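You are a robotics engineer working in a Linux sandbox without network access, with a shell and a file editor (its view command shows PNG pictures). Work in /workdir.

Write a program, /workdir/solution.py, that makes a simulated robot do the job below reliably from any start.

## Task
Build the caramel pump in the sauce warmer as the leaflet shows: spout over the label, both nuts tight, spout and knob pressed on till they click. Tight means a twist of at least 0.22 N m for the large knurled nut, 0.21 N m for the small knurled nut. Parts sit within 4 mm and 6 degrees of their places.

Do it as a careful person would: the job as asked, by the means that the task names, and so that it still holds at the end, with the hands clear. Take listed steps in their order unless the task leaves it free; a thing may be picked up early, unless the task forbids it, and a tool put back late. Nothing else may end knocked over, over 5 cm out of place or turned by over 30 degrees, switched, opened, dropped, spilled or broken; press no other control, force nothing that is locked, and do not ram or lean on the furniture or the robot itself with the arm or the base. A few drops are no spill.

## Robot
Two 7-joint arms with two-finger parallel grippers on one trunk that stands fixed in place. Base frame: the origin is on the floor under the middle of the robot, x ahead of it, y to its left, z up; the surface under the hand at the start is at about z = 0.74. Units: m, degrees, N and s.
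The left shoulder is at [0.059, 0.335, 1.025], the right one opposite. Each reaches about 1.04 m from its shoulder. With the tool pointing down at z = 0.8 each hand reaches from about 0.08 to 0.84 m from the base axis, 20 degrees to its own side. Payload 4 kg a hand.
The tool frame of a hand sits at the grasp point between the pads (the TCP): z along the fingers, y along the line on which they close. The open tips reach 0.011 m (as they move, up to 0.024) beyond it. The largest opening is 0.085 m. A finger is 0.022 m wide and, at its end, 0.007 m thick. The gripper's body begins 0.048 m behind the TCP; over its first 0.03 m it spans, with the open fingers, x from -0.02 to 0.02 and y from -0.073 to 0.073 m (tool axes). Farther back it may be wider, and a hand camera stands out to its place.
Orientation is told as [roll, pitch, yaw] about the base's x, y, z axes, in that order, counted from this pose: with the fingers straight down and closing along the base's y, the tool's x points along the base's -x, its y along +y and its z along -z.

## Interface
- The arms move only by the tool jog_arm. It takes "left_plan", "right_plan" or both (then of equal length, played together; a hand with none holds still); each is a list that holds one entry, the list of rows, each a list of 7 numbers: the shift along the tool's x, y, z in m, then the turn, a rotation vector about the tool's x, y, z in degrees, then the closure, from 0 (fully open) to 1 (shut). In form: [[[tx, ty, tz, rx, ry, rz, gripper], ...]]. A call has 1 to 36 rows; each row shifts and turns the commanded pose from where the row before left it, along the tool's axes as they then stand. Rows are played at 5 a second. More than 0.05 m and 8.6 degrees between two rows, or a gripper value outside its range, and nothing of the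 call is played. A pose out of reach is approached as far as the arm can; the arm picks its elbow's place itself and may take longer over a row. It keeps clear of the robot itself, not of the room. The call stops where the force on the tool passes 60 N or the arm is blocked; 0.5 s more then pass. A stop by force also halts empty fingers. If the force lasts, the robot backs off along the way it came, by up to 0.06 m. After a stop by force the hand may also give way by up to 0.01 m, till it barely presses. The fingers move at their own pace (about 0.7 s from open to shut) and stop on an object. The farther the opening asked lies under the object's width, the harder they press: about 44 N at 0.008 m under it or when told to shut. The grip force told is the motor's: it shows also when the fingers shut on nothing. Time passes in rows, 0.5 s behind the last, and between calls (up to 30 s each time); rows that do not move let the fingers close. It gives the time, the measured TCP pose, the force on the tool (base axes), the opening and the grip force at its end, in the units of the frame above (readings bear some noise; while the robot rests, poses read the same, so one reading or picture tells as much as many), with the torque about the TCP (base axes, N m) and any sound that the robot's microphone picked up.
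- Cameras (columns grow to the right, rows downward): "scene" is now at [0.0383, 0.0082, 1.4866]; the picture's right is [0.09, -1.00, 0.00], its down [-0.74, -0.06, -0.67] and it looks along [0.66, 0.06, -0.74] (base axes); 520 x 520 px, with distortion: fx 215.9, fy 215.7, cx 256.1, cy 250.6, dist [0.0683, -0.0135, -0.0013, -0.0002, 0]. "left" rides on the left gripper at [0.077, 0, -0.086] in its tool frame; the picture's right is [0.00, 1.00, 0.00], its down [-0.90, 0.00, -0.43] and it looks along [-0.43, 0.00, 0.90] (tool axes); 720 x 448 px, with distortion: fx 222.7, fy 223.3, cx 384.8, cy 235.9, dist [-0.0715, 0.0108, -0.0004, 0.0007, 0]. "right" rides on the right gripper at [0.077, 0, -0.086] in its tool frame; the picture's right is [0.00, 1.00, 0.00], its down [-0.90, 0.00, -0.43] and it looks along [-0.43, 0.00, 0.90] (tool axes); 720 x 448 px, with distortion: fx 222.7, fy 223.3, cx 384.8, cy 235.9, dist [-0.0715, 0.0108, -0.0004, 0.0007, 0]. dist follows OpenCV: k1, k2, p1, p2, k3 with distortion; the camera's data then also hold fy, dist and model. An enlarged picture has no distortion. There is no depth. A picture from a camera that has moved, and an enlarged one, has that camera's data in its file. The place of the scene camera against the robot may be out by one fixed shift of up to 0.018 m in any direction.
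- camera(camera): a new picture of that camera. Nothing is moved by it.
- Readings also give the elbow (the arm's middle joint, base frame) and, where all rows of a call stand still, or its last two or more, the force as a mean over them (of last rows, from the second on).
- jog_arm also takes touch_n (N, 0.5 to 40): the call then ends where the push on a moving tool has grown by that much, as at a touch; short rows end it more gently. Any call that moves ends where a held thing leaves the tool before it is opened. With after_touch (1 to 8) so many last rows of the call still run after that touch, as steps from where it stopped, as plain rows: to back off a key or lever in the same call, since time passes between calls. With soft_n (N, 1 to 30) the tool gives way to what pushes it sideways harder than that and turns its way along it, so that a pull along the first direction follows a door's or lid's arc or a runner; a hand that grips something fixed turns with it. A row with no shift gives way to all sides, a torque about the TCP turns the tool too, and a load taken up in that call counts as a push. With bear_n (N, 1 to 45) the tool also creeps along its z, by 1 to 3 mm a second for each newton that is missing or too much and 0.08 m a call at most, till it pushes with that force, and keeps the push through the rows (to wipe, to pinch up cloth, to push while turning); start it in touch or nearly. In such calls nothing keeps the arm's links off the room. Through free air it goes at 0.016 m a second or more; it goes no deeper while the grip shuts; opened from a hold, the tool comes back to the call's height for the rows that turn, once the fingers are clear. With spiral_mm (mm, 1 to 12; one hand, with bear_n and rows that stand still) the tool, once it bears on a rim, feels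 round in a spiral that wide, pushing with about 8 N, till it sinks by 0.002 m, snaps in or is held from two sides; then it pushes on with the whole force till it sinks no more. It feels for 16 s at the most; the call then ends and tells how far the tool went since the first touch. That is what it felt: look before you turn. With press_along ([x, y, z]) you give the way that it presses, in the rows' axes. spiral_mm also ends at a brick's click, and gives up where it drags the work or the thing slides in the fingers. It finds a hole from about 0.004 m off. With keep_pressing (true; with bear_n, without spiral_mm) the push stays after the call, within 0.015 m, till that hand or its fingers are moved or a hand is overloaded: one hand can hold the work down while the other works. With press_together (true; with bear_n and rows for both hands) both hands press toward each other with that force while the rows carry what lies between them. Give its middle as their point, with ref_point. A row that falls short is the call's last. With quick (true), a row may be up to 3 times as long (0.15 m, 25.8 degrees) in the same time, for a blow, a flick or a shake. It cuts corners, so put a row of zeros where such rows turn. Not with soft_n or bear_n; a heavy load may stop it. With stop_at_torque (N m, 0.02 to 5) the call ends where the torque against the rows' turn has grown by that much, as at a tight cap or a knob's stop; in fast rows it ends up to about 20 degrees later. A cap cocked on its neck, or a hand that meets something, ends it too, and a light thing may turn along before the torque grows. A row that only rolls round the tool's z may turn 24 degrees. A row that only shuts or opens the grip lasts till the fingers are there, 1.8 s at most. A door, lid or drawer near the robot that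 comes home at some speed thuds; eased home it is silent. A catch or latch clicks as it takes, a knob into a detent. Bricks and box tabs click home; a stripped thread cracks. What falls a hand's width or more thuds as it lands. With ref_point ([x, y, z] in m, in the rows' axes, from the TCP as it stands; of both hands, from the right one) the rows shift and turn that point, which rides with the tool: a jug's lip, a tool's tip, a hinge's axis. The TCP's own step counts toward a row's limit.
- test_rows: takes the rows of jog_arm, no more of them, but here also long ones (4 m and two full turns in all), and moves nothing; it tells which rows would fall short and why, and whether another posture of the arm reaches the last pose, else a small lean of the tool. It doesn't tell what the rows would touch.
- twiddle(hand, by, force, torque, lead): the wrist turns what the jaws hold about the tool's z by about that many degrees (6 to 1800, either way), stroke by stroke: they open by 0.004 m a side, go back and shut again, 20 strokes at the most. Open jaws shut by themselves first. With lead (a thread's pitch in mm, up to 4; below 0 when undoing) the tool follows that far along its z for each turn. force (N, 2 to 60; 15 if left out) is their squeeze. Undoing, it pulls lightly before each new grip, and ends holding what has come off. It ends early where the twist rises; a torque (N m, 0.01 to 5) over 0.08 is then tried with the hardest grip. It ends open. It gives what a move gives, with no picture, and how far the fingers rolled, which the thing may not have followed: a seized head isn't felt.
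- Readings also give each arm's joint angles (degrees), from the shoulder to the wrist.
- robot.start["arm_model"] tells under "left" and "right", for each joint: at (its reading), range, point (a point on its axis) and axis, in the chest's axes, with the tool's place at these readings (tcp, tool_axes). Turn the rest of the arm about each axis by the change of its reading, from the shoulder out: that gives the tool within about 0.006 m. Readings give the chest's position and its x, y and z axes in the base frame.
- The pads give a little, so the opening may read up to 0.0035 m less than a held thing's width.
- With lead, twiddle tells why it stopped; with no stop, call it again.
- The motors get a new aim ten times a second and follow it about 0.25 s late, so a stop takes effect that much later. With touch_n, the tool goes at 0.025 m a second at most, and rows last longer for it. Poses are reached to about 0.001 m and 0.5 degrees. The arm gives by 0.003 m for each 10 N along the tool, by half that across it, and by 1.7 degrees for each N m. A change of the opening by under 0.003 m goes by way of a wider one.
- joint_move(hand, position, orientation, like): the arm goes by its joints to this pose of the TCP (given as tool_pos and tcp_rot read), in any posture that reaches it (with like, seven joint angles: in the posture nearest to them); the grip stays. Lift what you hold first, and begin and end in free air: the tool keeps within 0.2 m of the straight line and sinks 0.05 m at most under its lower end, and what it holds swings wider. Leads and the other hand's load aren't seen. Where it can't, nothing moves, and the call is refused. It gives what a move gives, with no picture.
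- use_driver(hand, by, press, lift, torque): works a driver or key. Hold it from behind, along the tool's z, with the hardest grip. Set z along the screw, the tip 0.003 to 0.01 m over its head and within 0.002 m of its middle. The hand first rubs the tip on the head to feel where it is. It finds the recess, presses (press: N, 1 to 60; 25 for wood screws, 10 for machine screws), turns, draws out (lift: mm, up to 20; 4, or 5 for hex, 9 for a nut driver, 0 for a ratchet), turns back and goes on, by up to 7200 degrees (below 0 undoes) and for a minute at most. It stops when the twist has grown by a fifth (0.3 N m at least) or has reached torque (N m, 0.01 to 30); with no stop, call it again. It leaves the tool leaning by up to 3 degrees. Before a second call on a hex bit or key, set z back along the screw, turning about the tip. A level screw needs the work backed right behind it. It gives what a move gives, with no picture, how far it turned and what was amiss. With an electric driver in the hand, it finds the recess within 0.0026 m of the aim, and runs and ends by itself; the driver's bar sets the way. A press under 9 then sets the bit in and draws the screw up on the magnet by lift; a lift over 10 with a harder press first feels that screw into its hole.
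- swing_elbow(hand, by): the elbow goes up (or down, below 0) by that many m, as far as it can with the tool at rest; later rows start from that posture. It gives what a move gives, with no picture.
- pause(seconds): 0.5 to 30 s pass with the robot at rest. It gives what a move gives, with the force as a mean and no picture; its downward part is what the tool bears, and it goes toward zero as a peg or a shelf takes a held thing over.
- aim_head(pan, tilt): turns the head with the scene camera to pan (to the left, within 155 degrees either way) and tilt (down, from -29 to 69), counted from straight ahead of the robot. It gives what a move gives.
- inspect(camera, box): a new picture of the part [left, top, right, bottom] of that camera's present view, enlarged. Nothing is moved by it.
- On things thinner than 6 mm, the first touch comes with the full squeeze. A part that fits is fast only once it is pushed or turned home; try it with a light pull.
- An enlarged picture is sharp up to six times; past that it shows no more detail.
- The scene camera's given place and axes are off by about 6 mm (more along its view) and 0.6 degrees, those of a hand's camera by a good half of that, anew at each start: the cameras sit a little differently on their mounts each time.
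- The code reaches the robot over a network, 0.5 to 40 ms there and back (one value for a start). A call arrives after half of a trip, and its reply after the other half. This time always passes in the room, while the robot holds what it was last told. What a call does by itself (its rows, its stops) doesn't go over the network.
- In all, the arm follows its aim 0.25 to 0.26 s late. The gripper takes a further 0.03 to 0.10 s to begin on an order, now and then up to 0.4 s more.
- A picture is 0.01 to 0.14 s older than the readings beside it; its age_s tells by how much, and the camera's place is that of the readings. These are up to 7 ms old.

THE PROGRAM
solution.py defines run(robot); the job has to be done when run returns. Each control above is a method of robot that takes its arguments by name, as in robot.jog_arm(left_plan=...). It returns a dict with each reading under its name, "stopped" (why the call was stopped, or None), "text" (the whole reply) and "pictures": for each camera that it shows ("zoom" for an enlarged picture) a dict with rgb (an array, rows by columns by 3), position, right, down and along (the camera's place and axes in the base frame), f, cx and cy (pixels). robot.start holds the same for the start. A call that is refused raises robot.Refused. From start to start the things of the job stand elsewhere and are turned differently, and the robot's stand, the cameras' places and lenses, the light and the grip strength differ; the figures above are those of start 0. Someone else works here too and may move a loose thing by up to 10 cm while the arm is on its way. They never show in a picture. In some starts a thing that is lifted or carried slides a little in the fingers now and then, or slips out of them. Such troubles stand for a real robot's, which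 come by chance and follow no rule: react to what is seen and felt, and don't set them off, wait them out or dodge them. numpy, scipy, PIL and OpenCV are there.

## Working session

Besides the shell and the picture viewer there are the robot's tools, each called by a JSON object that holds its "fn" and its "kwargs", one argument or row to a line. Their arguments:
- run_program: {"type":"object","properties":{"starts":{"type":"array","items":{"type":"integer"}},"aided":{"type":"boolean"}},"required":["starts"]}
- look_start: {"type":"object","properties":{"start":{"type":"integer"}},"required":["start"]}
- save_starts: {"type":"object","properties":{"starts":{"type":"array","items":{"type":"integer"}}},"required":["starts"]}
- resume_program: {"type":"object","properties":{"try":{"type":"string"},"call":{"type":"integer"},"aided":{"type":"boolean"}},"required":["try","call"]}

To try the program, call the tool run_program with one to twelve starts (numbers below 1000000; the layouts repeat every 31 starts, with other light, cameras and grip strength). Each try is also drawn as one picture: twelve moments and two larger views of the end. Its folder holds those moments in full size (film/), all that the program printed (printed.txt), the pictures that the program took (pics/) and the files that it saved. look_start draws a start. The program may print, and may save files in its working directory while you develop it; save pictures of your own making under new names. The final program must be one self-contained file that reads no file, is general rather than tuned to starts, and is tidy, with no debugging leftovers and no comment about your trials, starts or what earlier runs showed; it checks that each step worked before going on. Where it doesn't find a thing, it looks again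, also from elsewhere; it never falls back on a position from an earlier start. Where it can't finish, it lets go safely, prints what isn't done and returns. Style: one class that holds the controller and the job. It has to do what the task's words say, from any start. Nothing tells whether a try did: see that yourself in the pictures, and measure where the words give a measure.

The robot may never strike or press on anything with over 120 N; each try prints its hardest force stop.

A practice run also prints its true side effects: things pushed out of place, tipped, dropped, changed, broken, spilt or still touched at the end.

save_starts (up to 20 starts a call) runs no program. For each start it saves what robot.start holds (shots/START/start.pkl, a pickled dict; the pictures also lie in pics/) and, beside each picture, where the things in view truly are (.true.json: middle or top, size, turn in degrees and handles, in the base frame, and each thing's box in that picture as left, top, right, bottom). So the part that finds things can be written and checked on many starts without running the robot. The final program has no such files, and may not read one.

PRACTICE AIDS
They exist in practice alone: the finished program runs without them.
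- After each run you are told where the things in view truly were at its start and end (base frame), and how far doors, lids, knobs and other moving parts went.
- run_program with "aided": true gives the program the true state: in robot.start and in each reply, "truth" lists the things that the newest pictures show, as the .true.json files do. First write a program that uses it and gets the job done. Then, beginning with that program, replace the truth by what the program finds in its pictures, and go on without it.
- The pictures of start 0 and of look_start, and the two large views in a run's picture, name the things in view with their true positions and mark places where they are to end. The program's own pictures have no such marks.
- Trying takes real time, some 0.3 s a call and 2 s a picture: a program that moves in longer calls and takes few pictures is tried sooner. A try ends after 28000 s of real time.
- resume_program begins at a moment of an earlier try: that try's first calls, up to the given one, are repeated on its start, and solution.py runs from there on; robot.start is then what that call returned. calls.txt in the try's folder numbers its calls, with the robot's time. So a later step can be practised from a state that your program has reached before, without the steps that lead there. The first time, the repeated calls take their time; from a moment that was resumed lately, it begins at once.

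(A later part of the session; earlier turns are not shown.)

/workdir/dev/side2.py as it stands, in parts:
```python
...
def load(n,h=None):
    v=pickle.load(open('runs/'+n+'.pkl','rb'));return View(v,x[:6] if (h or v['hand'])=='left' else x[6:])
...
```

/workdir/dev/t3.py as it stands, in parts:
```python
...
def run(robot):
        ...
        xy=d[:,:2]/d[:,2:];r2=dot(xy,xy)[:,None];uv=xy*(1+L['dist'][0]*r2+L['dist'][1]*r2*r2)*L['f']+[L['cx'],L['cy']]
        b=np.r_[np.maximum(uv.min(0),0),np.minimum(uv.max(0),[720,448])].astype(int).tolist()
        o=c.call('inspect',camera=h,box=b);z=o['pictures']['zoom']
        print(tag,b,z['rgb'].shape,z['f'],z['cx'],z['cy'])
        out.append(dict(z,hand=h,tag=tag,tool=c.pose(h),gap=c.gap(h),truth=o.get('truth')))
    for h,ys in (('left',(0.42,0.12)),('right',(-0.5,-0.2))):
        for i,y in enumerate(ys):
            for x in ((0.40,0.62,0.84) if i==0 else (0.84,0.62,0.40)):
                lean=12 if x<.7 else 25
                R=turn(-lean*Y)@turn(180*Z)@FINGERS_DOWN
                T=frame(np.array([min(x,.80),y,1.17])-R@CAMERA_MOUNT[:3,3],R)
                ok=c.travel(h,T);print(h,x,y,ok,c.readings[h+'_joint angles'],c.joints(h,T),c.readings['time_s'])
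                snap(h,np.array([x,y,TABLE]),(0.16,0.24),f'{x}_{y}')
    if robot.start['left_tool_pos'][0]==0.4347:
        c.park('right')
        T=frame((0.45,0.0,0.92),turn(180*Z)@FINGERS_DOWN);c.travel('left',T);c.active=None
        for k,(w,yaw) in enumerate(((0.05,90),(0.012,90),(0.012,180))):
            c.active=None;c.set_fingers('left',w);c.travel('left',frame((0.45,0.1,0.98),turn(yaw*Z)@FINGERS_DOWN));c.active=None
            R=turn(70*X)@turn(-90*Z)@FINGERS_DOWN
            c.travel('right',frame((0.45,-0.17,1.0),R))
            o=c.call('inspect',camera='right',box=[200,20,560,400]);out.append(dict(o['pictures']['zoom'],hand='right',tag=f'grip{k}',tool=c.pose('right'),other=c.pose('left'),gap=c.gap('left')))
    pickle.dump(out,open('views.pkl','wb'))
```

```bash
cd /workdir; cat dev/geo.py; ls shots/0; python3 -c "
import json;print(json.dumps(json.load(open('shots/0/pics/000_scene.true.json')))[:5000])"; ls runs/019_start0 runs/019_start0/pics | head -60
```

```text
import pickle,glob,cv2,numpy as np
from scipy.spatial.transform import Rotation as Rot
from scipy.optimize import least_squares
def axes(v):
    M=np.stack([v['right'],v['down'],v['along']],1);return Rot.from_matrix(M).as_matrix()
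class View:
    def __init__(s,v,mount=np.zeros(6)):
        s.v=v;s.img=cv2.GaussianBlur(v['rgb'].astype(np.float32),(0,0),0.7);s.A=axes(v);s.set(mount)
    def set(s,c):
        s.p=s.v['position']+s.A@c[:3]*1e-3;s.R=s.A@Rot.from_rotvec(np.radians(c[3:6])).as_matrix()
    def proj(s,X):
        d=(X-s.p)@s.R;return s.v['f']*d[...,:2]/d[...,2:]+[s.v['cx'],s.v['cy']]
    def back(s,uv,z):
        d=s.R@np.r_[(np.array(uv)-[s.v['cx'],s.v['cy']])/s.v['f'],1];return s.p+d*(z-s.p[2])/d[2]
    def sample(s,uv):
        return cv2.remap(s.img,uv[...,0].astype(np.float32),uv[...,1].astype(np.float32),cv2.INTER_LINEAR,borderMode=cv2.BORDER_REPLICATE)
    def plane(s,O,U,V,w,h,res):
        a=(np.arange(int(w/res))+.5)*res-w/2;b=(np.arange(int(h/res))+.5)*res-h/2
        X=np.array(O)+a[None,:,None]*np.array(U)-b[:,None,None]*np.array(V)
        uv=s.proj(X).astype(np.float32)
        return cv2.remap(s.v['rgb'],uv[...,0],uv[...,1],cv2.INTER_CUBIC)
    def search(s,X,T,O,w,first=0.3):
        u=s.proj(X);t=s.proj(X+T*1e-4)-u;t/=np.linalg.norm(t,axis=1,keepdims=True)
        n=np.c_[t[:,1],-t[:,0]];n*=np.sign(np.sum(n*(s.proj(X+O*1e-4)-u),1))[:,None]
        k=np.arange(-w,w+.01,.5)
        pr=sum(s.sample(u[:,None]+k[None,:,None]*n[:,None]+j*t[:,None]) for j in (-2,-1,0,1,2))/5
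        g=np.linalg.norm(pr[:,2:]-pr[:,:-2],axis=2);k=k[1:-1]
        pk=(g[:,1:-1]>=g[:,:-2])&(g[:,1:-1]>g[:,2:])&(g[:,1:-1]>np.maximum(3,first*g.max(1))[:,None])
        i=pk.argmax(1)+1;r=np.arange(len(i));a,b,c=g[r,i-1],g[r,i],g[r,i+1]
        off=k[i]+.25*(a-c)/(a-2*b+c-1e-6)
        H,W=s.img.shape[:2]
        ok=pk.any(1)&(u[:,0]>w+2)&(u[:,0]<W-w-3)&(u[:,1]>w+2)&(u[:,1]<H-w-3)
        return u+n*off[:,None],n,ok
def rect(a,b,cut,sign,n=20):
    X=[];T=[];O=[]
    for d,h,l in (((1,0),a,b),((-1,0),a,b),((0,1),b,a),((0,-1),b,a)):
        d=np.array([*d,0.]);t=np.array([-d[1],d[0],0])
        for q in np.linspace(-l+cut,l-cut,n): X.append(d*h+t*q);T.append(t);O.append(d*sign)
    return np.array(X),np.array(T),np.array(O)
def circ(r,z,sign,n=48):
    a=np.arange(n)*2*np.pi/n;d=np.c_[np.cos(a),np.sin(a),0*a]
    return d*r+[0,0,z],np.c_[-np.sin(a),np.cos(a),0*a],d*sign
def Rz(a): return Rot.from_euler('z',a,degrees=True).as_matrix()
def grid(im,w,h,res,step=0.01,x0=0,y0=0):
    im=im.copy()
    for i in range(-40,41):
        x=int(round((i*step+w/2)/res-.5));y=int(round((h/2-i*step)/res-.5))
        ov=im.copy();cv2.line(ov,(x,0),(x,9999),(0,255,0),1);cv2.line(ov,(0,y),(9999,y),(0,255,0),1);im=cv2.addWeighted(ov,.3,im,.7,0)
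        cv2.putText(im,f'{i*step*1e3+x0:.0f}',(x+1,10),0,.35,(255,255,0),1);cv2.putText(im,f'{i*step*1e3+y0:.0f}',(0,y-1),0,.35,(255,255,0),1)
    return im
pics
start.pkl
{"time_s": 0.0, "things": [{"name": "sauce well", "centre": [0.406, 0.068, 0.787], "size": [0.056, 0.13, 0.094], "yaw": -169.0, "tilt": 0, "foot_top_z": [0.74, 0.834], "box": [231, 290, 271, 321]}, {"name": "pump body", "centre": [0.546, 0.436, 0.796], "size": [0.048, 0.122, 0.113], "yaw": -117.0, "tilt": 0, "foot_top_z": [0.74, 0.853], "box": [147, 250, 181, 287]}, {"name": "large valve ball", "centre": [0.453, -0.092, 0.749], "size": [0.018, 0.018, 0.018], "yaw": 60.0, "tilt": 0, "foot_top_z": [0.74, 0.758], "box": [293, 300, 298, 305]}, {"name": "small valve ball", "centre": [0.747, -0.206, 0.746], "size": [0.013, 0.013, 0.013], "yaw": -148.0, "tilt": 0, "foot_top_z": [0.74, 0.753]}, {"name": "pump spring", "centre": [0.391, -0.178, 0.767], "size": [0.024, 0.023, 0.055], "yaw": -170.0, "tilt": 0, "foot_top_z": [0.74, 0.795], "box": [317, 312, 327, 325]}, {"name": "pump plunger", "centre": [0.642, -0.25, 0.784], "size": [0.025, 0.025, 0.088], "yaw": 129.0, "tilt": 0, "foot_top_z": [0.74, 0.828], "box": [328, 253, 337, 269]}, {"name": "pump cover", "centre": [0.564, 0.218, 0.745], "size": [0.056, 0.13, 0.01], "yaw": -97.0, "tilt": 0, "foot_top_z": [0.74, 0.75], "box": [208, 261, 230, 289]}, {"name": "portion collar", "centre": [0.739, -0.046, 0.746], "size": [0.024, 0.024, 0.012], "yaw": -73.0, "tilt": 0, "foot_top_z": [0.74, 0.752], "box": [280, 244, 285, 250]}, {"name": "portion collar", "centre": [0.591, -0.137, 0.746], "size": [0.024, 0.024, 0.012], "yaw": -7.0, "tilt": 0, "foot_top_z": [0.74, 0.752], "box": [302, 270, 308, 277]}, {"name": "large knurled nut", "centre": [0.859, -0.206, 0.749], "size":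 [0.044, 0.042, 0.018], "yaw": -64.0, "tilt": 0, "foot_top_z": [0.74, 0.758], "box": [311, 226, 320, 235]}, {"name": "small knurled nut", "centre": [0.661, -0.106, 0.749], "size": [0.031, 0.029, 0.018], "yaw": -123.0, "tilt": 0, "foot_top_z": [0.74, 0.758], "box": [293, 256, 300, 264]}, {"name": "pump spout", "centre": [0.683, -0.363, 0.749], "size": [0.021, 0.1, 0.065], "yaw": 128.0, "tilt": 97, "foot_top_z": [0.735, 0.764], "box": [344, 251, 368, 267]}, {"name": "brown pump knob", "centre": [0.818, -0.102, 0.752], "size": [0.038, 0.038, 0.024], "yaw": 34.0, "tilt": 0, "foot_top_z": [0.74, 0.764], "box": [290, 231, 299, 239]}, {"name": "drying board", "centre": [0.525, -0.225, 0.753], "size": [0.27, 0.07, 0.027], "yaw": -90.0, "tilt": 0, "foot_top_z": [0.74, 0.767], "box": [293, 279, 368, 300]}]}
runs/019_start0:
calls.txt
film
film.png
log.txt
pics
printed.txt
solution.py
views.pkl

runs/019_start0/pics:
000_left.json
000_left.png
000_right.json
000_right.png
000_scene.json
000_scene.png
008_zoom.json
008_zoom.png
011_zoom.json
011_zoom.png
013_zoom.json
013_zoom.png
016_zoom.json
016_zoom.png
018_zoom.json
018_zoom.png
021_zoom.json
021_zoom.png
025_zoom.json
025_zoom.png
027_zoom.json
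027_zoom.png
030_zoom.json
030_zoom.png
032_zoom.json
032_zoom.png
035_zoom.json
035_zoom.png
037_zoom.json
037_zoom.png
046_zoom.json
046_zoom.png
050_zoom.json
050_zoom.png
055_zoom.json
055_zoom.png
```

```bash
cd /workdir; cat dev/lib4.py; cat dev/t2.py
```

```text
import numpy as np, cv2, pickle, time, sys
from scipy.spatial.transform import Rotation as Rot
np.set_printoptions(suppress=True,linewidth=160,precision=4)
R0=np.diag([-1.,1.,-1.]);Z=np.array([0,0,1.])
def rpy(r,p,y): return Rot.from_euler('xyz',[r,p,y],degrees=True).as_matrix()@R0
def rot(v): return Rot.from_rotvec(np.radians(v)).as_matrix()
def rvec(R): return np.degrees(Rot.from_matrix(R).as_rotvec())
def ext(w): return 0.011-0.0435+np.sqrt(0.0571**2-(w/2-0.0055)**2)
def project(pic,P):
    d=np.atleast_2d(P)-np.array(pic['position'])
    x=d@np.array(pic['right']);y=d@np.array(pic['down']);z=d@np.array(pic['along'])
    x=x/z;y=y/z
    if pic.get('dist') is not None:
        k1,k2,p1,p2,k3=pic['dist'];r2=x*x+y*y;f=1+k1*r2+k2*r2*r2+k3*r2**3
        x,y=x*f+2*p1*x*y+p2*(r2+2*x*x),y*f+p1*(r2+2*y*y)+2*p2*x*y
    return np.stack([pic['f']*x+pic['cx'],pic.get('fy',pic['f'])*y+pic['cy']],-1)
class Ctl:
    def __init__(s,robot):
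        sys.stdout=open('log.txt','w',buffering=1)
        s.r=robot; s.last=robot.start;s.n=0
        if 'left_tool_pos' not in s.last: s.do('pause',seconds=0.5)
        s.g={h:(float(np.clip(1-s.last[h+'_opening']/0.085,0,1)) if s.last[h+'_finger_force']<3 else 1.) for h in('left','right')}
        s.aim={h:s.pose(h) for h in s.g}
        s.base={}
    def pose(s,h):
        return np.array(s.last[h+'_tool_pos']), rpy(*s.last[h+'_tcp_rot'])
    def do(s,name,**k):
        out=getattr(s.r,name)(**k);s.n+=1
        if 'left_tool_pos' in out: s.last=out
        std=('stopped','text','time_s','truth','pictures','taken','chest position','chest axes','head pan, tilt','stops so far')
        ex={a:b for a,b in out.items() if a not in std and not a.startswith(('left_','right_')) and 'allow a turn' not in a and 'times' not in a}
        if ex: print('  ',s.n,name,ex)
        elif out.get('stopped'): print('  ',s.n,name,'STOPPED',out['stopped'])
        return out
    def show(s,h,tag=''):
        o=s.last;print(s.n,tag,o['time_s'],o[h+'_tool_pos'],o[h+'_tcp_rot'],'F',o.get(h+'_mean force',o[h+'_wrist_force']),'T',o[h+'_wrist_torque'],'w',o[h+'_opening'],o[h+'_finger_force'])
    def sync(s,h): s.aim[h]=s.pose(h)
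    def move(s,h,p=None,R=None,g=None,step=0.04,ang=8,tail=0,**k):
        p0,Ra=s.aim[h]
        if R is None: R=Ra
        p=p0 if p is None else np.array(p,float)
        if g is not None: s.g[h]=g
        rv=rvec(Ra.T@R);L=np.linalg.norm(p-p0)
        n=int(max(1,np.ceil(L/step),np.ceil(np.linalg.norm(rv)/ang)))
        rows=[];Q=Ra
        for i in range(n):
            rows.append([*map(float,Q.T@(p-p0)/n),*map(float,rv/n),float(s.g[h])]);Q=Q@rot(rv/n)
        rows+=[[0,0,0,0,0,0,float(s.g[h])]]*tail
        for i in range(0,len(rows),36):
            out=s.do('jog_arm',**{h+'_plan':[rows[i:i+36]]},**k)
            if out['stopped']: break
        q,Q=s.pose(h)
        s.aim[h]=(p,R)
        if out['stopped'] and 'touch_n' in k and 'line' in out['stopped'] and L>0:
            d=(p-p0)/L;s.aim[h]=(p0+d*((q-p0)@d),R)
        elif out['stopped'] or 'bear_n' in k or np.linalg.norm(q-p)>0.009 or np.linalg.norm(rvec(Q.T@R))>2:
            if not out['stopped'] and 'bear_n' not in k: print('   short',h,(q-p)*1e3,rvec(Q@R.T))
            s.aim[h]=(q,Q)
        return out
    def fine(s,h,p,R=None,tol=0.0006,n=6):
        p=np.array(p,float)
        if R is None: R=s.aim[h][1]
        s.move(h,p,R,step=0.008,tail=1)
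        for i in range(n):
            q,Q=s.pose(h)
            if np.linalg.norm((p-q)[:2])<tol and np.linalg.norm(rvec(R@Q.T))<0.4: break
            s.aim[h]=(p+(q-p)*.4,rot(rvec(Q@R.T)*.7)@R)
            s.move(h,p,R,tail=1)
    def rel(s,h,d,**k): return s.move(h,s.aim[h][0]+d,**k)
    def grip(s,h,w):
        return s.move(h,g=float(np.clip(1-w/0.085,0,1)))
    def press(s,h,n,rows=5,**k):
        return s.move(h,tail=rows-1,bear_n=n,**k)
    def shot(c,h,P,size,name):
        if h not in c.base: c.base[h]=c.do('camera',camera=h)['pictures'][h]
        p,R=c.pose(h);a=np.radians(25.5)
        pic=dict(c.base[h],position=p+R@[0.077,0,-0.086],right=R@[0,1,0],down=R@[-np.cos(a),0,-np.sin(a)],along=R@[-np.sin(a),0,np.cos(a)])
        uv=project(pic,P)[0]
        d=(np.array(P)-pic['position'])@pic['along']
        w=min(358,max(60,size*pic['f']/d*0.5));hh=w*0.625
        u=np.clip(uv[0],w+1,719-w);v=np.clip(uv[1],hh,448-hh)
        o=c.do('inspect',camera=h,box=[int(u-w),int(max(0,v-hh)),int(u+w),int(min(448,v+hh))])
        z=o['pictures']['zoom'];z['hand']=h;z['tool']={k:c.pose(k) for k in c.g};z['truth']=o.get('truth');z['opening']=c.last[h+'_opening']
        pickle.dump(z,open(name+'.pkl','wb'));cv2.imwrite(name+'.png',z['rgb'][:,:,::-1])
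        return z
    def look(c,h,P,R,dist,lead=0.0):
        a=np.radians(25.5-lead)
        cam=np.array(P)-R@np.array([-np.sin(a),0,np.cos(a)])*dist
        c.move(h,cam-R@np.array([0.077,0,-0.086]),R,tail=2)
def truth(c,h,name,near=None):
    l=[]
    for cam in (h,'scene','left' if h=='right' else 'right'):
        o=c.do('camera',camera=cam);l=[t for t in o['truth'] if t['name']==name]
        if l: break
    if near is not None: l.sort(key=lambda t:np.linalg.norm(np.array(t['centre'])-near))
    print('  truth',{k:v for k,v in l[0].items() if k not in('size','box')} if l else (name,None))
    return (np.array(l[0]['centre']),l[0]['yaw']) if l else (None,None)
def pick(c,h,name,P,Rf,w,z,off=lambda y:0,up=1.0):
    c.move(h,[P[0]-.03,P[1],0.97],Rf(None))
    P,y=truth(c,h,name,P);R=Rf(y);P=P+off(y)
    p=np.array([P[0],P[1],z])-R[:,2]*(ext(w)-0.008)
    c.move(h,p+[0,0,0.1],R,g=max(0,1-(w+0.018)/0.085))
    c.move(h,p+[0,0,0.025],R);c.fine(h,p,R,tol=0.0005)
    c.grip(h,0);c.show(h,name+' closed');G=c.pose(h)
    c.move(h,[p[0],p[1],up])
    if c.last[h+'_opening']<0.004:
        print('REPICK',name);c.grip(h,0.085);return pick(c,h,name,P,Rf,w,z,off,up)
    return P,y,G
def hover(c,h,P,G,Q,turn,hov):
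    R=rot([0,0,turn])@G[1];p=np.array(Q)+rot([0,0,turn])@(G[0]-P)
    c.move(h,[p[0],p[1],max(c.pose(h)[0][2],p[2]+hov+0.02)],R)
    c.move(h,p+[0,0,hov+0.012],R)
    c.fine(h,p+[0,0,hov],R,tol=0.0005)
    print('   hover err',(c.pose(h)[0]-p)*1e3)
    return p,R
def leave(c,h,w):
    c.grip(h,w+0.014);c.rel(h,[0,0,0.02],step=.01);c.rel(h,[0,0,0.06])
W=np.array([0.61,0.04,0]);BIG=W+[0.028,0,0];SM=W-[0.036,0,0]
class Slip(Exception): pass
def held(c,h,tag):
    if c.last[h+'_opening']<0.004:
        print('SLIP',tag);c.do('pause',seconds=3)
        for cam in (h,'scene'):
            for t in c.do('camera',camera=cam)['truth']:
                if t['name']==tag: print(t)
        raise Slip
def inhand(c,h,name,P,G,off=0):
    held(c,h,name)
    Q,y=truth(c,h,name);p,R=c.pose(h)
    if Q is not None: print('   slid',G[1].T@(P+off-G[0])*1e3-R.T@(Q-p)*1e3)
def screw(c,h,name):
    for i in range(4):
        o=c.do('twiddle',hand=h,by=1800,lead=2.4,torque=0.3);c.show(h,'tw');print(o['stopped']);truth(c,h,name);truth(c,h,'pump body')
        if o['stopped']: break
    c.sync(h);c.g[h]=1-c.last[h+'_opening']/0.085
    c.rel(h,[0,0,0.06],step=.01);c.move(h,[0.55,-0.15,0.99])
    c.do('joint_move',hand=h,position=[0.62,-0.25,0.95],orientation=[0,0,-90],like=[4,44,-18,68,13,70,68]);c.sync(h)
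def run(robot):
    c=Ctl(robot)
    try: job(c)
    except Slip: pass
def job(c):
    h='left'
    c.do('joint_move',hand='right',position=[0.5,-0.3,1.05],orientation=[0,0,-90],like=[4,44,-18,68,13,70,68]);c.sync('right')
    c.do('joint_move',hand=h,position=[0.43,0.15,1.05],orientation=[0,0,90],like=[-8,20,-48,81,15,85,50]);c.sync(h)
    P,y,G=pick(c,h,'sauce well',[0.406,0.068,0],lambda y:rpy(0,0,101 if y is None else y+270),0.056,0.82,up=0.95)
    p,R=hover(c,h,P,G,W+Z*0.799,180-(y+270),0.072);inhand(c,h,'sauce well',P,G)
    c.press(h,6,rows=28);c.show(h,'well');print((c.pose(h)[0]-p)*1e3);leave(c,h,0.056)
    c.move(h,[0.5,0.3,1.0],rpy(0,0,120))
    P,y,G=pick(c,h,'pump body',[0.546,0.436,0.796],lambda y:rpy(0,0,63 if y is None else y+180),0.034,0.846,off=lambda y:rot([0,0,y+90])@[0.028,0,0],up=1.0)
    c.move(h,[0.55,0.1,1.0])
    p,R=hover(c,h,P,G,BIG+[0,0,0.812],-(y+90),0.094);inhand(c,h,'pump body',P,G,-rot([0,0,y+90])@[0.028,0,0])
    c.press(h,8,rows=26);c.press(h,8,rows=10);c.show(h,'bear');print((c.pose(h)[0]-p)*1e3)
    if c.pose(h)[0][2]-p[2]>0.004: return
    leave(c,h,0.034);c.move(h,[0.45,0.3,1.05])
    h='right';R=rpy(0,0,-90)
    P,y,G=pick(c,h,'pump spring',[0.391,-0.178,0],lambda y:R,0.024,0.788,up=0.95)
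    p,_=hover(c,h,P,G,BIG+Z*0.8965,0,0.003);inhand(c,h,'pump spring',P,G)
    c.rel(h,[0,0,-0.033],step=0.005,touch_n=4);c.show(h,'spring down')
    leave(c,h,0.024)
    P,y,G=pick(c,h,'pump plunger',[0.642,-0.25,0],lambda y:R,0.01,0.81,up=0.965)
    p,_=hover(c,h,P,G,BIG+Z*0.913,0,0.003);inhand(c,h,'pump plunger',P,G)
    c.press(h,4,rows=14);c.show(h,'plunger');print((c.pose(h)[0]-p)*1e3)
    c.grip(h,0.024);c.move(h,[0.638,0.04,0.96]);c.move(h,[0.58,-0.05,0.99]);c.move(h,[0.5,-0.3,1.05])
    h='left'
    P,y,G=pick(c,h,'pump cover',[0.564,0.218,0],lambda y:rpy(0,0,173 if y is None else y+270),0.056,0.7495,off=lambda y:rot([0,0,y+90])@[-0.012,0,0],up=0.98)
    p,R=hover(c,h,P,G,W+[-0.012,0,0.852],-(y+90),0.09);inhand(c,h,'pump cover',P,G,rot([0,0,y+90])@[0.012,0,0])
    c.move(h,p+[0,0,0.04],step=0.01);c.fine(h,p+[0,0,0.024],tol=0.0005)
    c.move(h,p+[0,0,0.014],step=0.003,touch_n=3);c.show(h,'cover');print((c.pose(h)[0]-p)*1e3)
    leave(c,h,0.056);truth(c,h,'pump cover')
    c.move(h,[0.45,0.35,1.05])
    h='right';R=rpy(0,0,-90)
    P,y,G=pick(c,h,'small knurled nut',[0.661,-0.106,0],lambda y:R,0.03,0.7525,up=0.93)
    p,_=hover(c,h,P,G,SM+Z*0.878,0,0.003);inhand(c,h,'small knurled nut',P,G)
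    c.press(h,5,rows=10);c.show(h,'nut');print((c.pose(h)[0]-p)*1e3)
    screw(c,h,'small knurled nut')
    Rt=rot([0,-25,0])@rpy(0,0,180)
    c.move(h,R=rpy(0,0,-170));c.move(h,[0.8,-0.2,0.9],Rt)
    P,y=truth(c,h,'large knurled nut')
    p=P+[0,0,0.0055]-Rt[:,2]*(ext(0.042)-0.008)
    c.move(h,p+[0,0,0.04],g=0.25);c.fine(h,p);c.grip(h,0);c.show(h,'large closed');G=c.pose(h)
    c.rel(h,[0,0,0.03],step=.01);c.move(h,[0.72,-0.2,0.8]);held(c,h,'large knurled nut');c.fine(h,[0.71,-0.2,p[2]+0.001]);c.grip(h,0.06);c.rel(h,[0,0,0.05])
    c.move(h,[0.68,-0.2,0.9],rpy(0,0,-170))
    P,y,G=pick(c,h,'large knurled nut',[0.71,-0.2,0],lambda y:R,0.042,0.7535,up=0.96)
    p=BIG+Z*0.939+(G[0]-P);c.move(h,p+[0,0,0.004]);c.fine(h,p+[0,0,0.002]);inhand(c,h,'large knurled nut',P,G)
    c.press(h,5,rows=28);c.show(h,'nut');print((c.pose(h)[0]-p)*1e3)
    screw(c,h,'large knurled nut')
    # spout
    c.move(h,[0.66,-0.36,0.95]);P,y=truth(c,h,'pump spout')
    def frame(P,y):
        T=rot([0,0,y-128]);return P*[1,1,0]+T@[0.728-0.683,-0.3575+0.363,0.7455],T@[np.cos(np.radians(218)),np.sin(np.radians(218)),0],T@[0.602*.9925,-0.799*.9925,-0.122]
    C,ex,ez=frame(P,y)
    R=rpy(0,0,y-128-142);p=C+ex*0.035+Z*(ext(0.0105)-0.0045)
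    c.move(h,p+Z*0.1,R,g=0.65);c.move(h,p+Z*0.02);c.fine(h,p);c.grip(h,0);c.show(h,'spout')
    c.move(h,p+Z*0.08);c.move(h,[0.38,-0.3,0.85],rpy(0,0,-170));c.move(h,[0.36,0.05,0.85],rpy(0,0,-180));held(c,h,'pump spout')
    c.move(h,[0.4,0.05,p[2]+0.02]);c.fine(h,[0.4,0.05,p[2]+0.001]);leave(c,h,0.011);c.move(h,[0.4,-0.35,1.0])
    h='left';c.move(h,[0.38,0.08,0.95]);P,y=truth(c,h,'pump spout');C,ex,ez=frame(P,y)
    R=rpy(0,0,y-128-142);p=C+ex*0.026+Z*(ext(0.0105)-0.0045)
    c.move(h,p+Z*0.1,R,g=0.65);c.move(h,p+Z*0.02);c.fine(h,p);c.shot(h,C,0.14,'g_spout');c.grip(h,0);c.show(h,'spout');G=c.pose(h)
    c.move(h,p+Z*0.05);c.shot(h,C+Z*0.05,0.14,'h_spout');c.move(h,[0.45,0.1,0.98])
    F=np.stack([ex,np.cross(ez,ex),ez],1);T=np.diag([-1.,-1,1])@F.T;R=T@G[1];p=SM+Z*(0.875+0.056)+T@(G[0]-C)
    c.move(h,p+[-0.03,0,0.04],R);c.move(h,p+Z*0.015);c.fine(h,p+Z*0.003);held(c,h,'pump spout');c.show(h,'hover');c.shot(h,SM+Z*0.88,0.1,'a_spout');truth(c,h,'pump spout')
    dn=[float(v) for v in R.T@-Z]
    for n in (4,8,14,20,30):
        c.press(h,n,rows=10,press_along=dn);c.show(h,f'press {n}');print((c.pose(h)[0]-p)*1e3)
        if 'click' in c.last['text']: break
    c.shot(h,SM+Z*0.88,0.1,'b_spout');c.grip(h,0.024);c.rel(h,[0,0.08,0]);truth(c,h,'pump spout');c.shot(h,SM+Z*0.88,0.1,'c_spout')
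    c.move(h,[0.5,0.25,1.02]);c.move(h,[0.45,0.35,1.05],rpy(0,0,180))
    h='right';R=rpy(0,0,-90);c.move(h,[0.5,-0.3,1.0],R)
    for P in ([0.591,-0.137,0.746],[0.739,-0.046,0.746]):
        if P[0]>.7: R=rot([0,-15,0])@rpy(0,0,-180);c.move(h,[0.58,-0.15,0.98],rpy(0,0,-170))
        P,y,G=pick(c,h,'portion collar',P,lambda y:R,0.024,0.7515 if P[0]>.7 else 0.7495,up=0.96)
        p=BIG+Z*0.935+(G[0]-P);c.move(h,p+[0,0,0.006]);c.fine(h,p+[0,0,0.002]);held(c,h,'portion collar')
        c.rel(h,[0,0,-0.016],step=0.003,touch_n=4);c.show(h,'collar');c.grip(h,0.04);c.move(h,p+Z*0.006);c.move(h,[0.6,-0.1,0.97]);truth(c,h,'portion collar',BIG+Z*.9)
    R=rot([0,-25,0])@rpy(0,0,-180)
    P,y,G=pick(c,h,'brown pump knob',[0.818,-0.102,0],lambda y:R,0.038,0.757,up=0.98)
    p=BIG+Z*0.941+(G[0]-P);c.move(h,p+[0,0,0.01]);c.fine(h,p+[0,0,0.002]);inhand(c,h,'brown pump knob',P,G)
    dn=[float(v) for v in R.T@-Z]
    for n in (4,8,14,20,30):
        c.press(h,n,rows=10,press_along=dn);c.show(h,f'press {n}');print((c.pose(h)[0]-p)*1e3);truth(c,h,'pump plunger')
        if 'click' in c.last['text']: break
    leave(c,h,0.038);truth(c,h,'brown pump knob');c.move(h,[0.5,-0.2,1.05])
```

```bash
cd /workdir; cat dev/mont.py; cat runs/019_start0/log.txt | head -40; mkdir -p v; python3 dev/mont.py v/m.png 3 0.9 1 $(ls runs/019_start1/pics/*zoom.png | head -12)
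```

```text
import sys,cv2,numpy as np,os
# mont.py out cols scale rot files...
out,cols,sc,rot=sys.argv[1],int(sys.argv[2]),float(sys.argv[3]),int(sys.argv[4])
ims=[]
for f in sys.argv[5:]:
    im=cv2.imread(f)
    if im is None: continue
    if rot: im=im[::-1,::-1]
    im=cv2.resize(im,None,fx=sc,fy=sc,interpolation=cv2.INTER_AREA if sc<1 else cv2.INTER_CUBIC)
    cv2.putText(im,os.path.basename(f)[:-4],(3,14),0,0.5,(0,255,255),1);ims.append(im)
H=max(i.shape[0] for i in ims);W=max(i.shape[1] for i in ims)
ims=[cv2.copyMakeBorder(i,0,H-i.shape[0],0,W-i.shape[1],0) for i in ims]
while len(ims)%cols: ims.append(np.zeros_like(ims[0]))
cv2.imwrite(out,np.vstack([np.hstack(ims[i:i+cols]) for i in range(0,len(ims),cols)]))
left [-41.2, 6.3, -0.5, 93.4, 0.0, 80.4, 40.8] [-40.542   6.351   0.     93.435  -0.088  80.42   40.557] 6.5
right [-42.6, 6.2, -2.1, 93.7, 0.2, 80.1, 40.5] [-40.555   6.122   0.     93.753  -0.066  80.049  40.566] 13.3
left 0.4 0.42 True [-33.3, -10.0, -8.6, 112.1, -6.9, 66.7, 26.6] (array([-22.413,  -9.713,   0.   , 112.051,  -4.954,  66.623,  23.94 ]), np.True_) 15.5
0.4_0.42 [253, 93, 518, 263] (450, 720, 3) 562.3 358.7 379.8
left 0.62 0.42 True [-23.0, 19.5, -16.6, 80.4, 4.3, 68.8, 6.5] (array([-11.606,  19.015,   0.   ,  80.182,  -2.567,  69.061,  12.277]), np.True_) 18.4
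0.62_0.42 [252, 93, 517, 262] (450, 720, 3) 565.2 361.4 381.8
left 0.84 0.42 True [-14.6, 40.6, -13.9, 51.3, 7.5, 63.9, 4.2] (array([-8.884, 39.662,  0.   , 51.965, -4.175, 63.697,  9.916]), np.True_) 20.9
0.84_0.42 [265, 134, 506, 295] (450, 720, 3) 603.9 358.5 285.7
left 0.84 0.12 True [17.6, 46.0, -6.6, 40.3, 14.7, 70.7, -23.1] (array([ 20.039,  45.307,   0.   ,  41.215,   8.863,  70.042, -21.338]), np.True_) 24.3
0.84_0.12 [266, 135, 508, 296] (450, 720, 3) 604.6 354.0 282.8
left 0.62 0.12 True [18.9, 24.5, -11.1, 72.8, 11.0, 72.4, -30.9] (array([ 25.605,  24.375,   0.   ,  72.144,   5.4  ,  72.702, -26.725]), np.True_) 26.8
0.62_0.12 [251, 93, 517, 262] (450, 720, 3) 565.2 362.9 381.8
left 0.4 0.12 True [27.1, 0.2, -16.9, 103.4, 9.3, 67.9, -46.8] (array([ 43.901,  -0.383,   0.   , 103.848,   8.941,  68.071, -46.631]), np.True_) 29.6
0.4_0.12 [251, 95, 517, 263] (450, 720, 3) 568.9 362.9 378.9
right 0.4 -0.5 True [-41.4, -4.0, -3.5, 107.0, -7.9, 67.8, 40.4] (array([-37.92 ,  -3.99 ,   0.   , 107.266,  -7.955,  67.403,  40.382]), np.True_) 35.4
0.4_-0.5 [251, 92, 517, 261] (450, 720, 3) 564.5 362.9 384.4
right 0.62 -0.5 True [-26.7, 22.3, -8.3, 76.1, -0.8, 70.5, 19.5] (array([-21.203,  22.138,   0.   ,  75.572,  -4.558,  71.136,  22.256]), np.True_) 38.2
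0.62_-0.5 [251, 92, 519, 262] (450, 720, 3) 561.4 360.1 382.3
right 0.84 -0.5 True [-19.3, 43.4, -7.6, 45.7, -1.2, 67.1, 15.2] (array([-16.45 ,  42.835,   0.   ,  45.991,  -7.456,  67.253,  17.878]), np.True_) 40.7
0.84_-0.5 [264, 133, 506, 294] (450, 720, 3) 603.6 359.7 288.4
right 0.84 -0.2 True [11.9, 41.1, -1.4, 49.8, 6.8, 64.8, -14.4] (array([ 12.723,  40.981,   0.   ,  49.503,   5.886,  65.173, -14.044]), np.True_) 44.1
0.84_-0.2 [263, 132, 506, 294] (450, 720, 3) 599.6 361.3 289.4
right 0.62 -0.2 True [14.2, 20.3, -3.2, 78.5, 4.9, 69.9, -18.3] (array([ 16.523,  20.347,   0.   ,  78.241,   3.609,  69.93 , -17.422]), np.True_) 46.6
0.62_-0.2 [251, 92, 518, 261] (450, 720, 3) 564.5 361.4 384.4
right 0.4 -0.2 True [20.2, -6.8, -9.1, 109.1, 5.1, 67.3, -30.8] (array([ 30.784,  -7.156,   0.   , 110.009,   6.641,  66.938, -32.842]), np.True_) 49.4
0.4_-0.2 [253, 94, 518, 262] (450, 720, 3) 568.9 358.8 381.4
```

View /workdir/v/m.png

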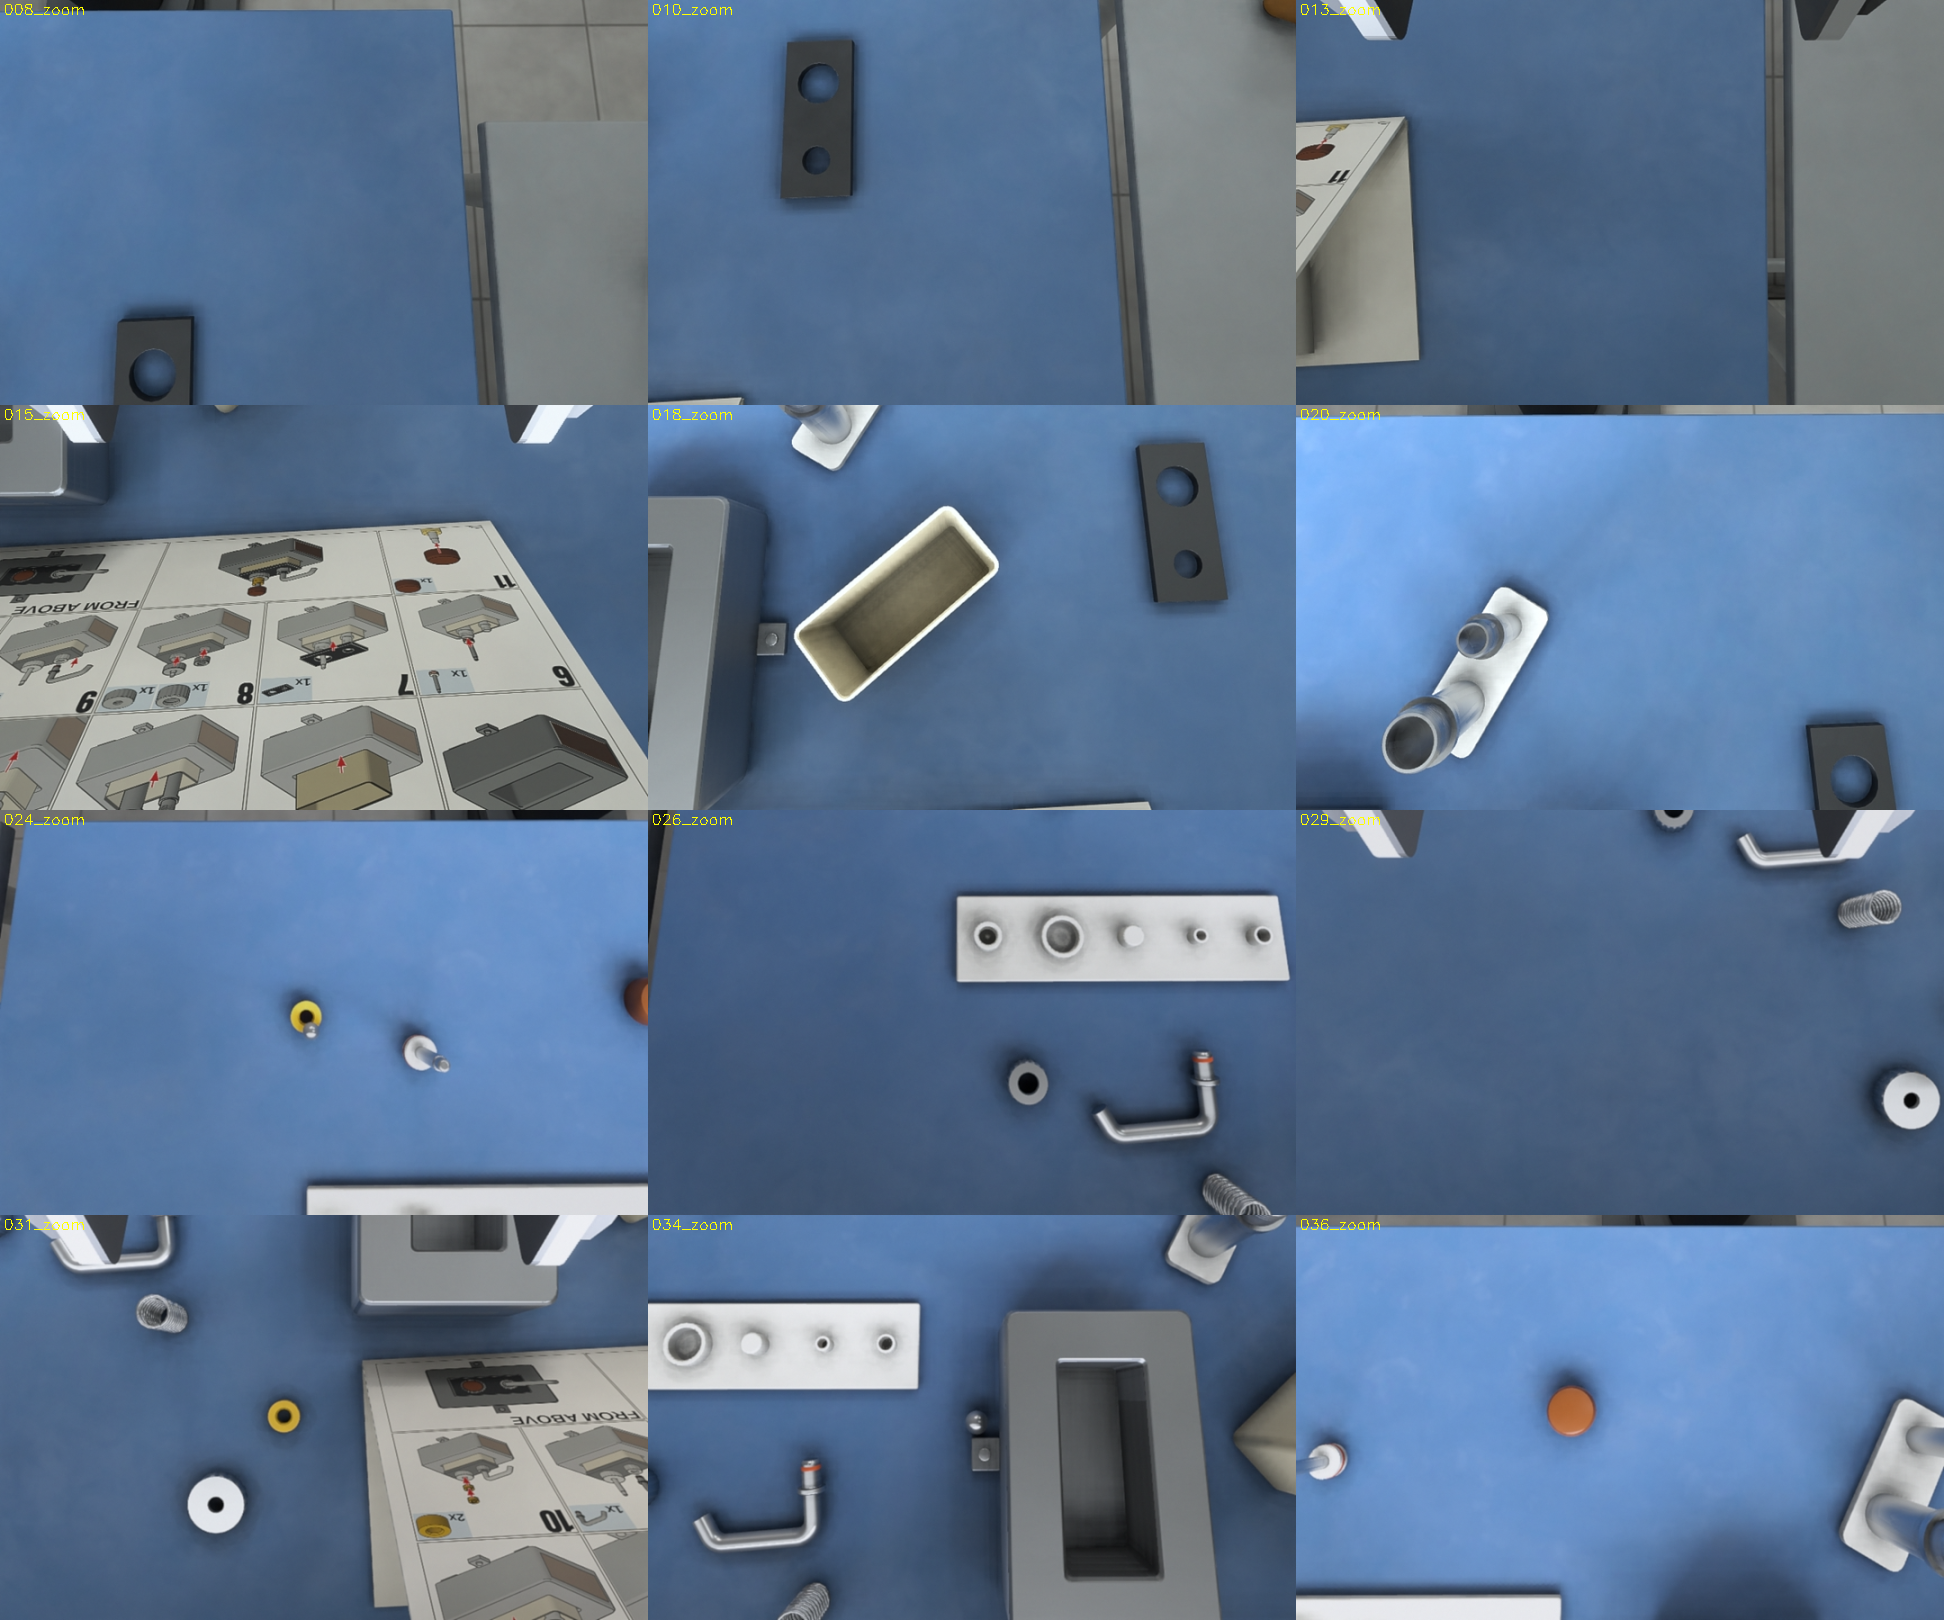

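```bash
cd /workdir; python3 - <<'E'
s=open('dev/t3.py').read()
s=s.replace("lean=12 if x<.7 else 25","lean=12 if x<.7 else 18")
i=s.index("    if robot.start['left_tool_pos']");j=s.index("    pickle.dump")
s=s[:i]+s[j:]
open('dev/t3.py','w').write(s)
E
cat src/00_head.py src/20_motion.py dev/t3.py > solution.py; cat runs/019_start1/pics/008_zoom.json | head -c 900
```

```text
{"position": [0.3972, 0.4194, 1.1693], "right": [-0.0035, -1.0, 0.002], "down": [-0.972, 0.0039, 0.2345], "along": [-0.2345, -0.0011, -0.972], "f": 560.7, "cx": 365.6, "cy": 384.9, "age_s": 0.031}
```

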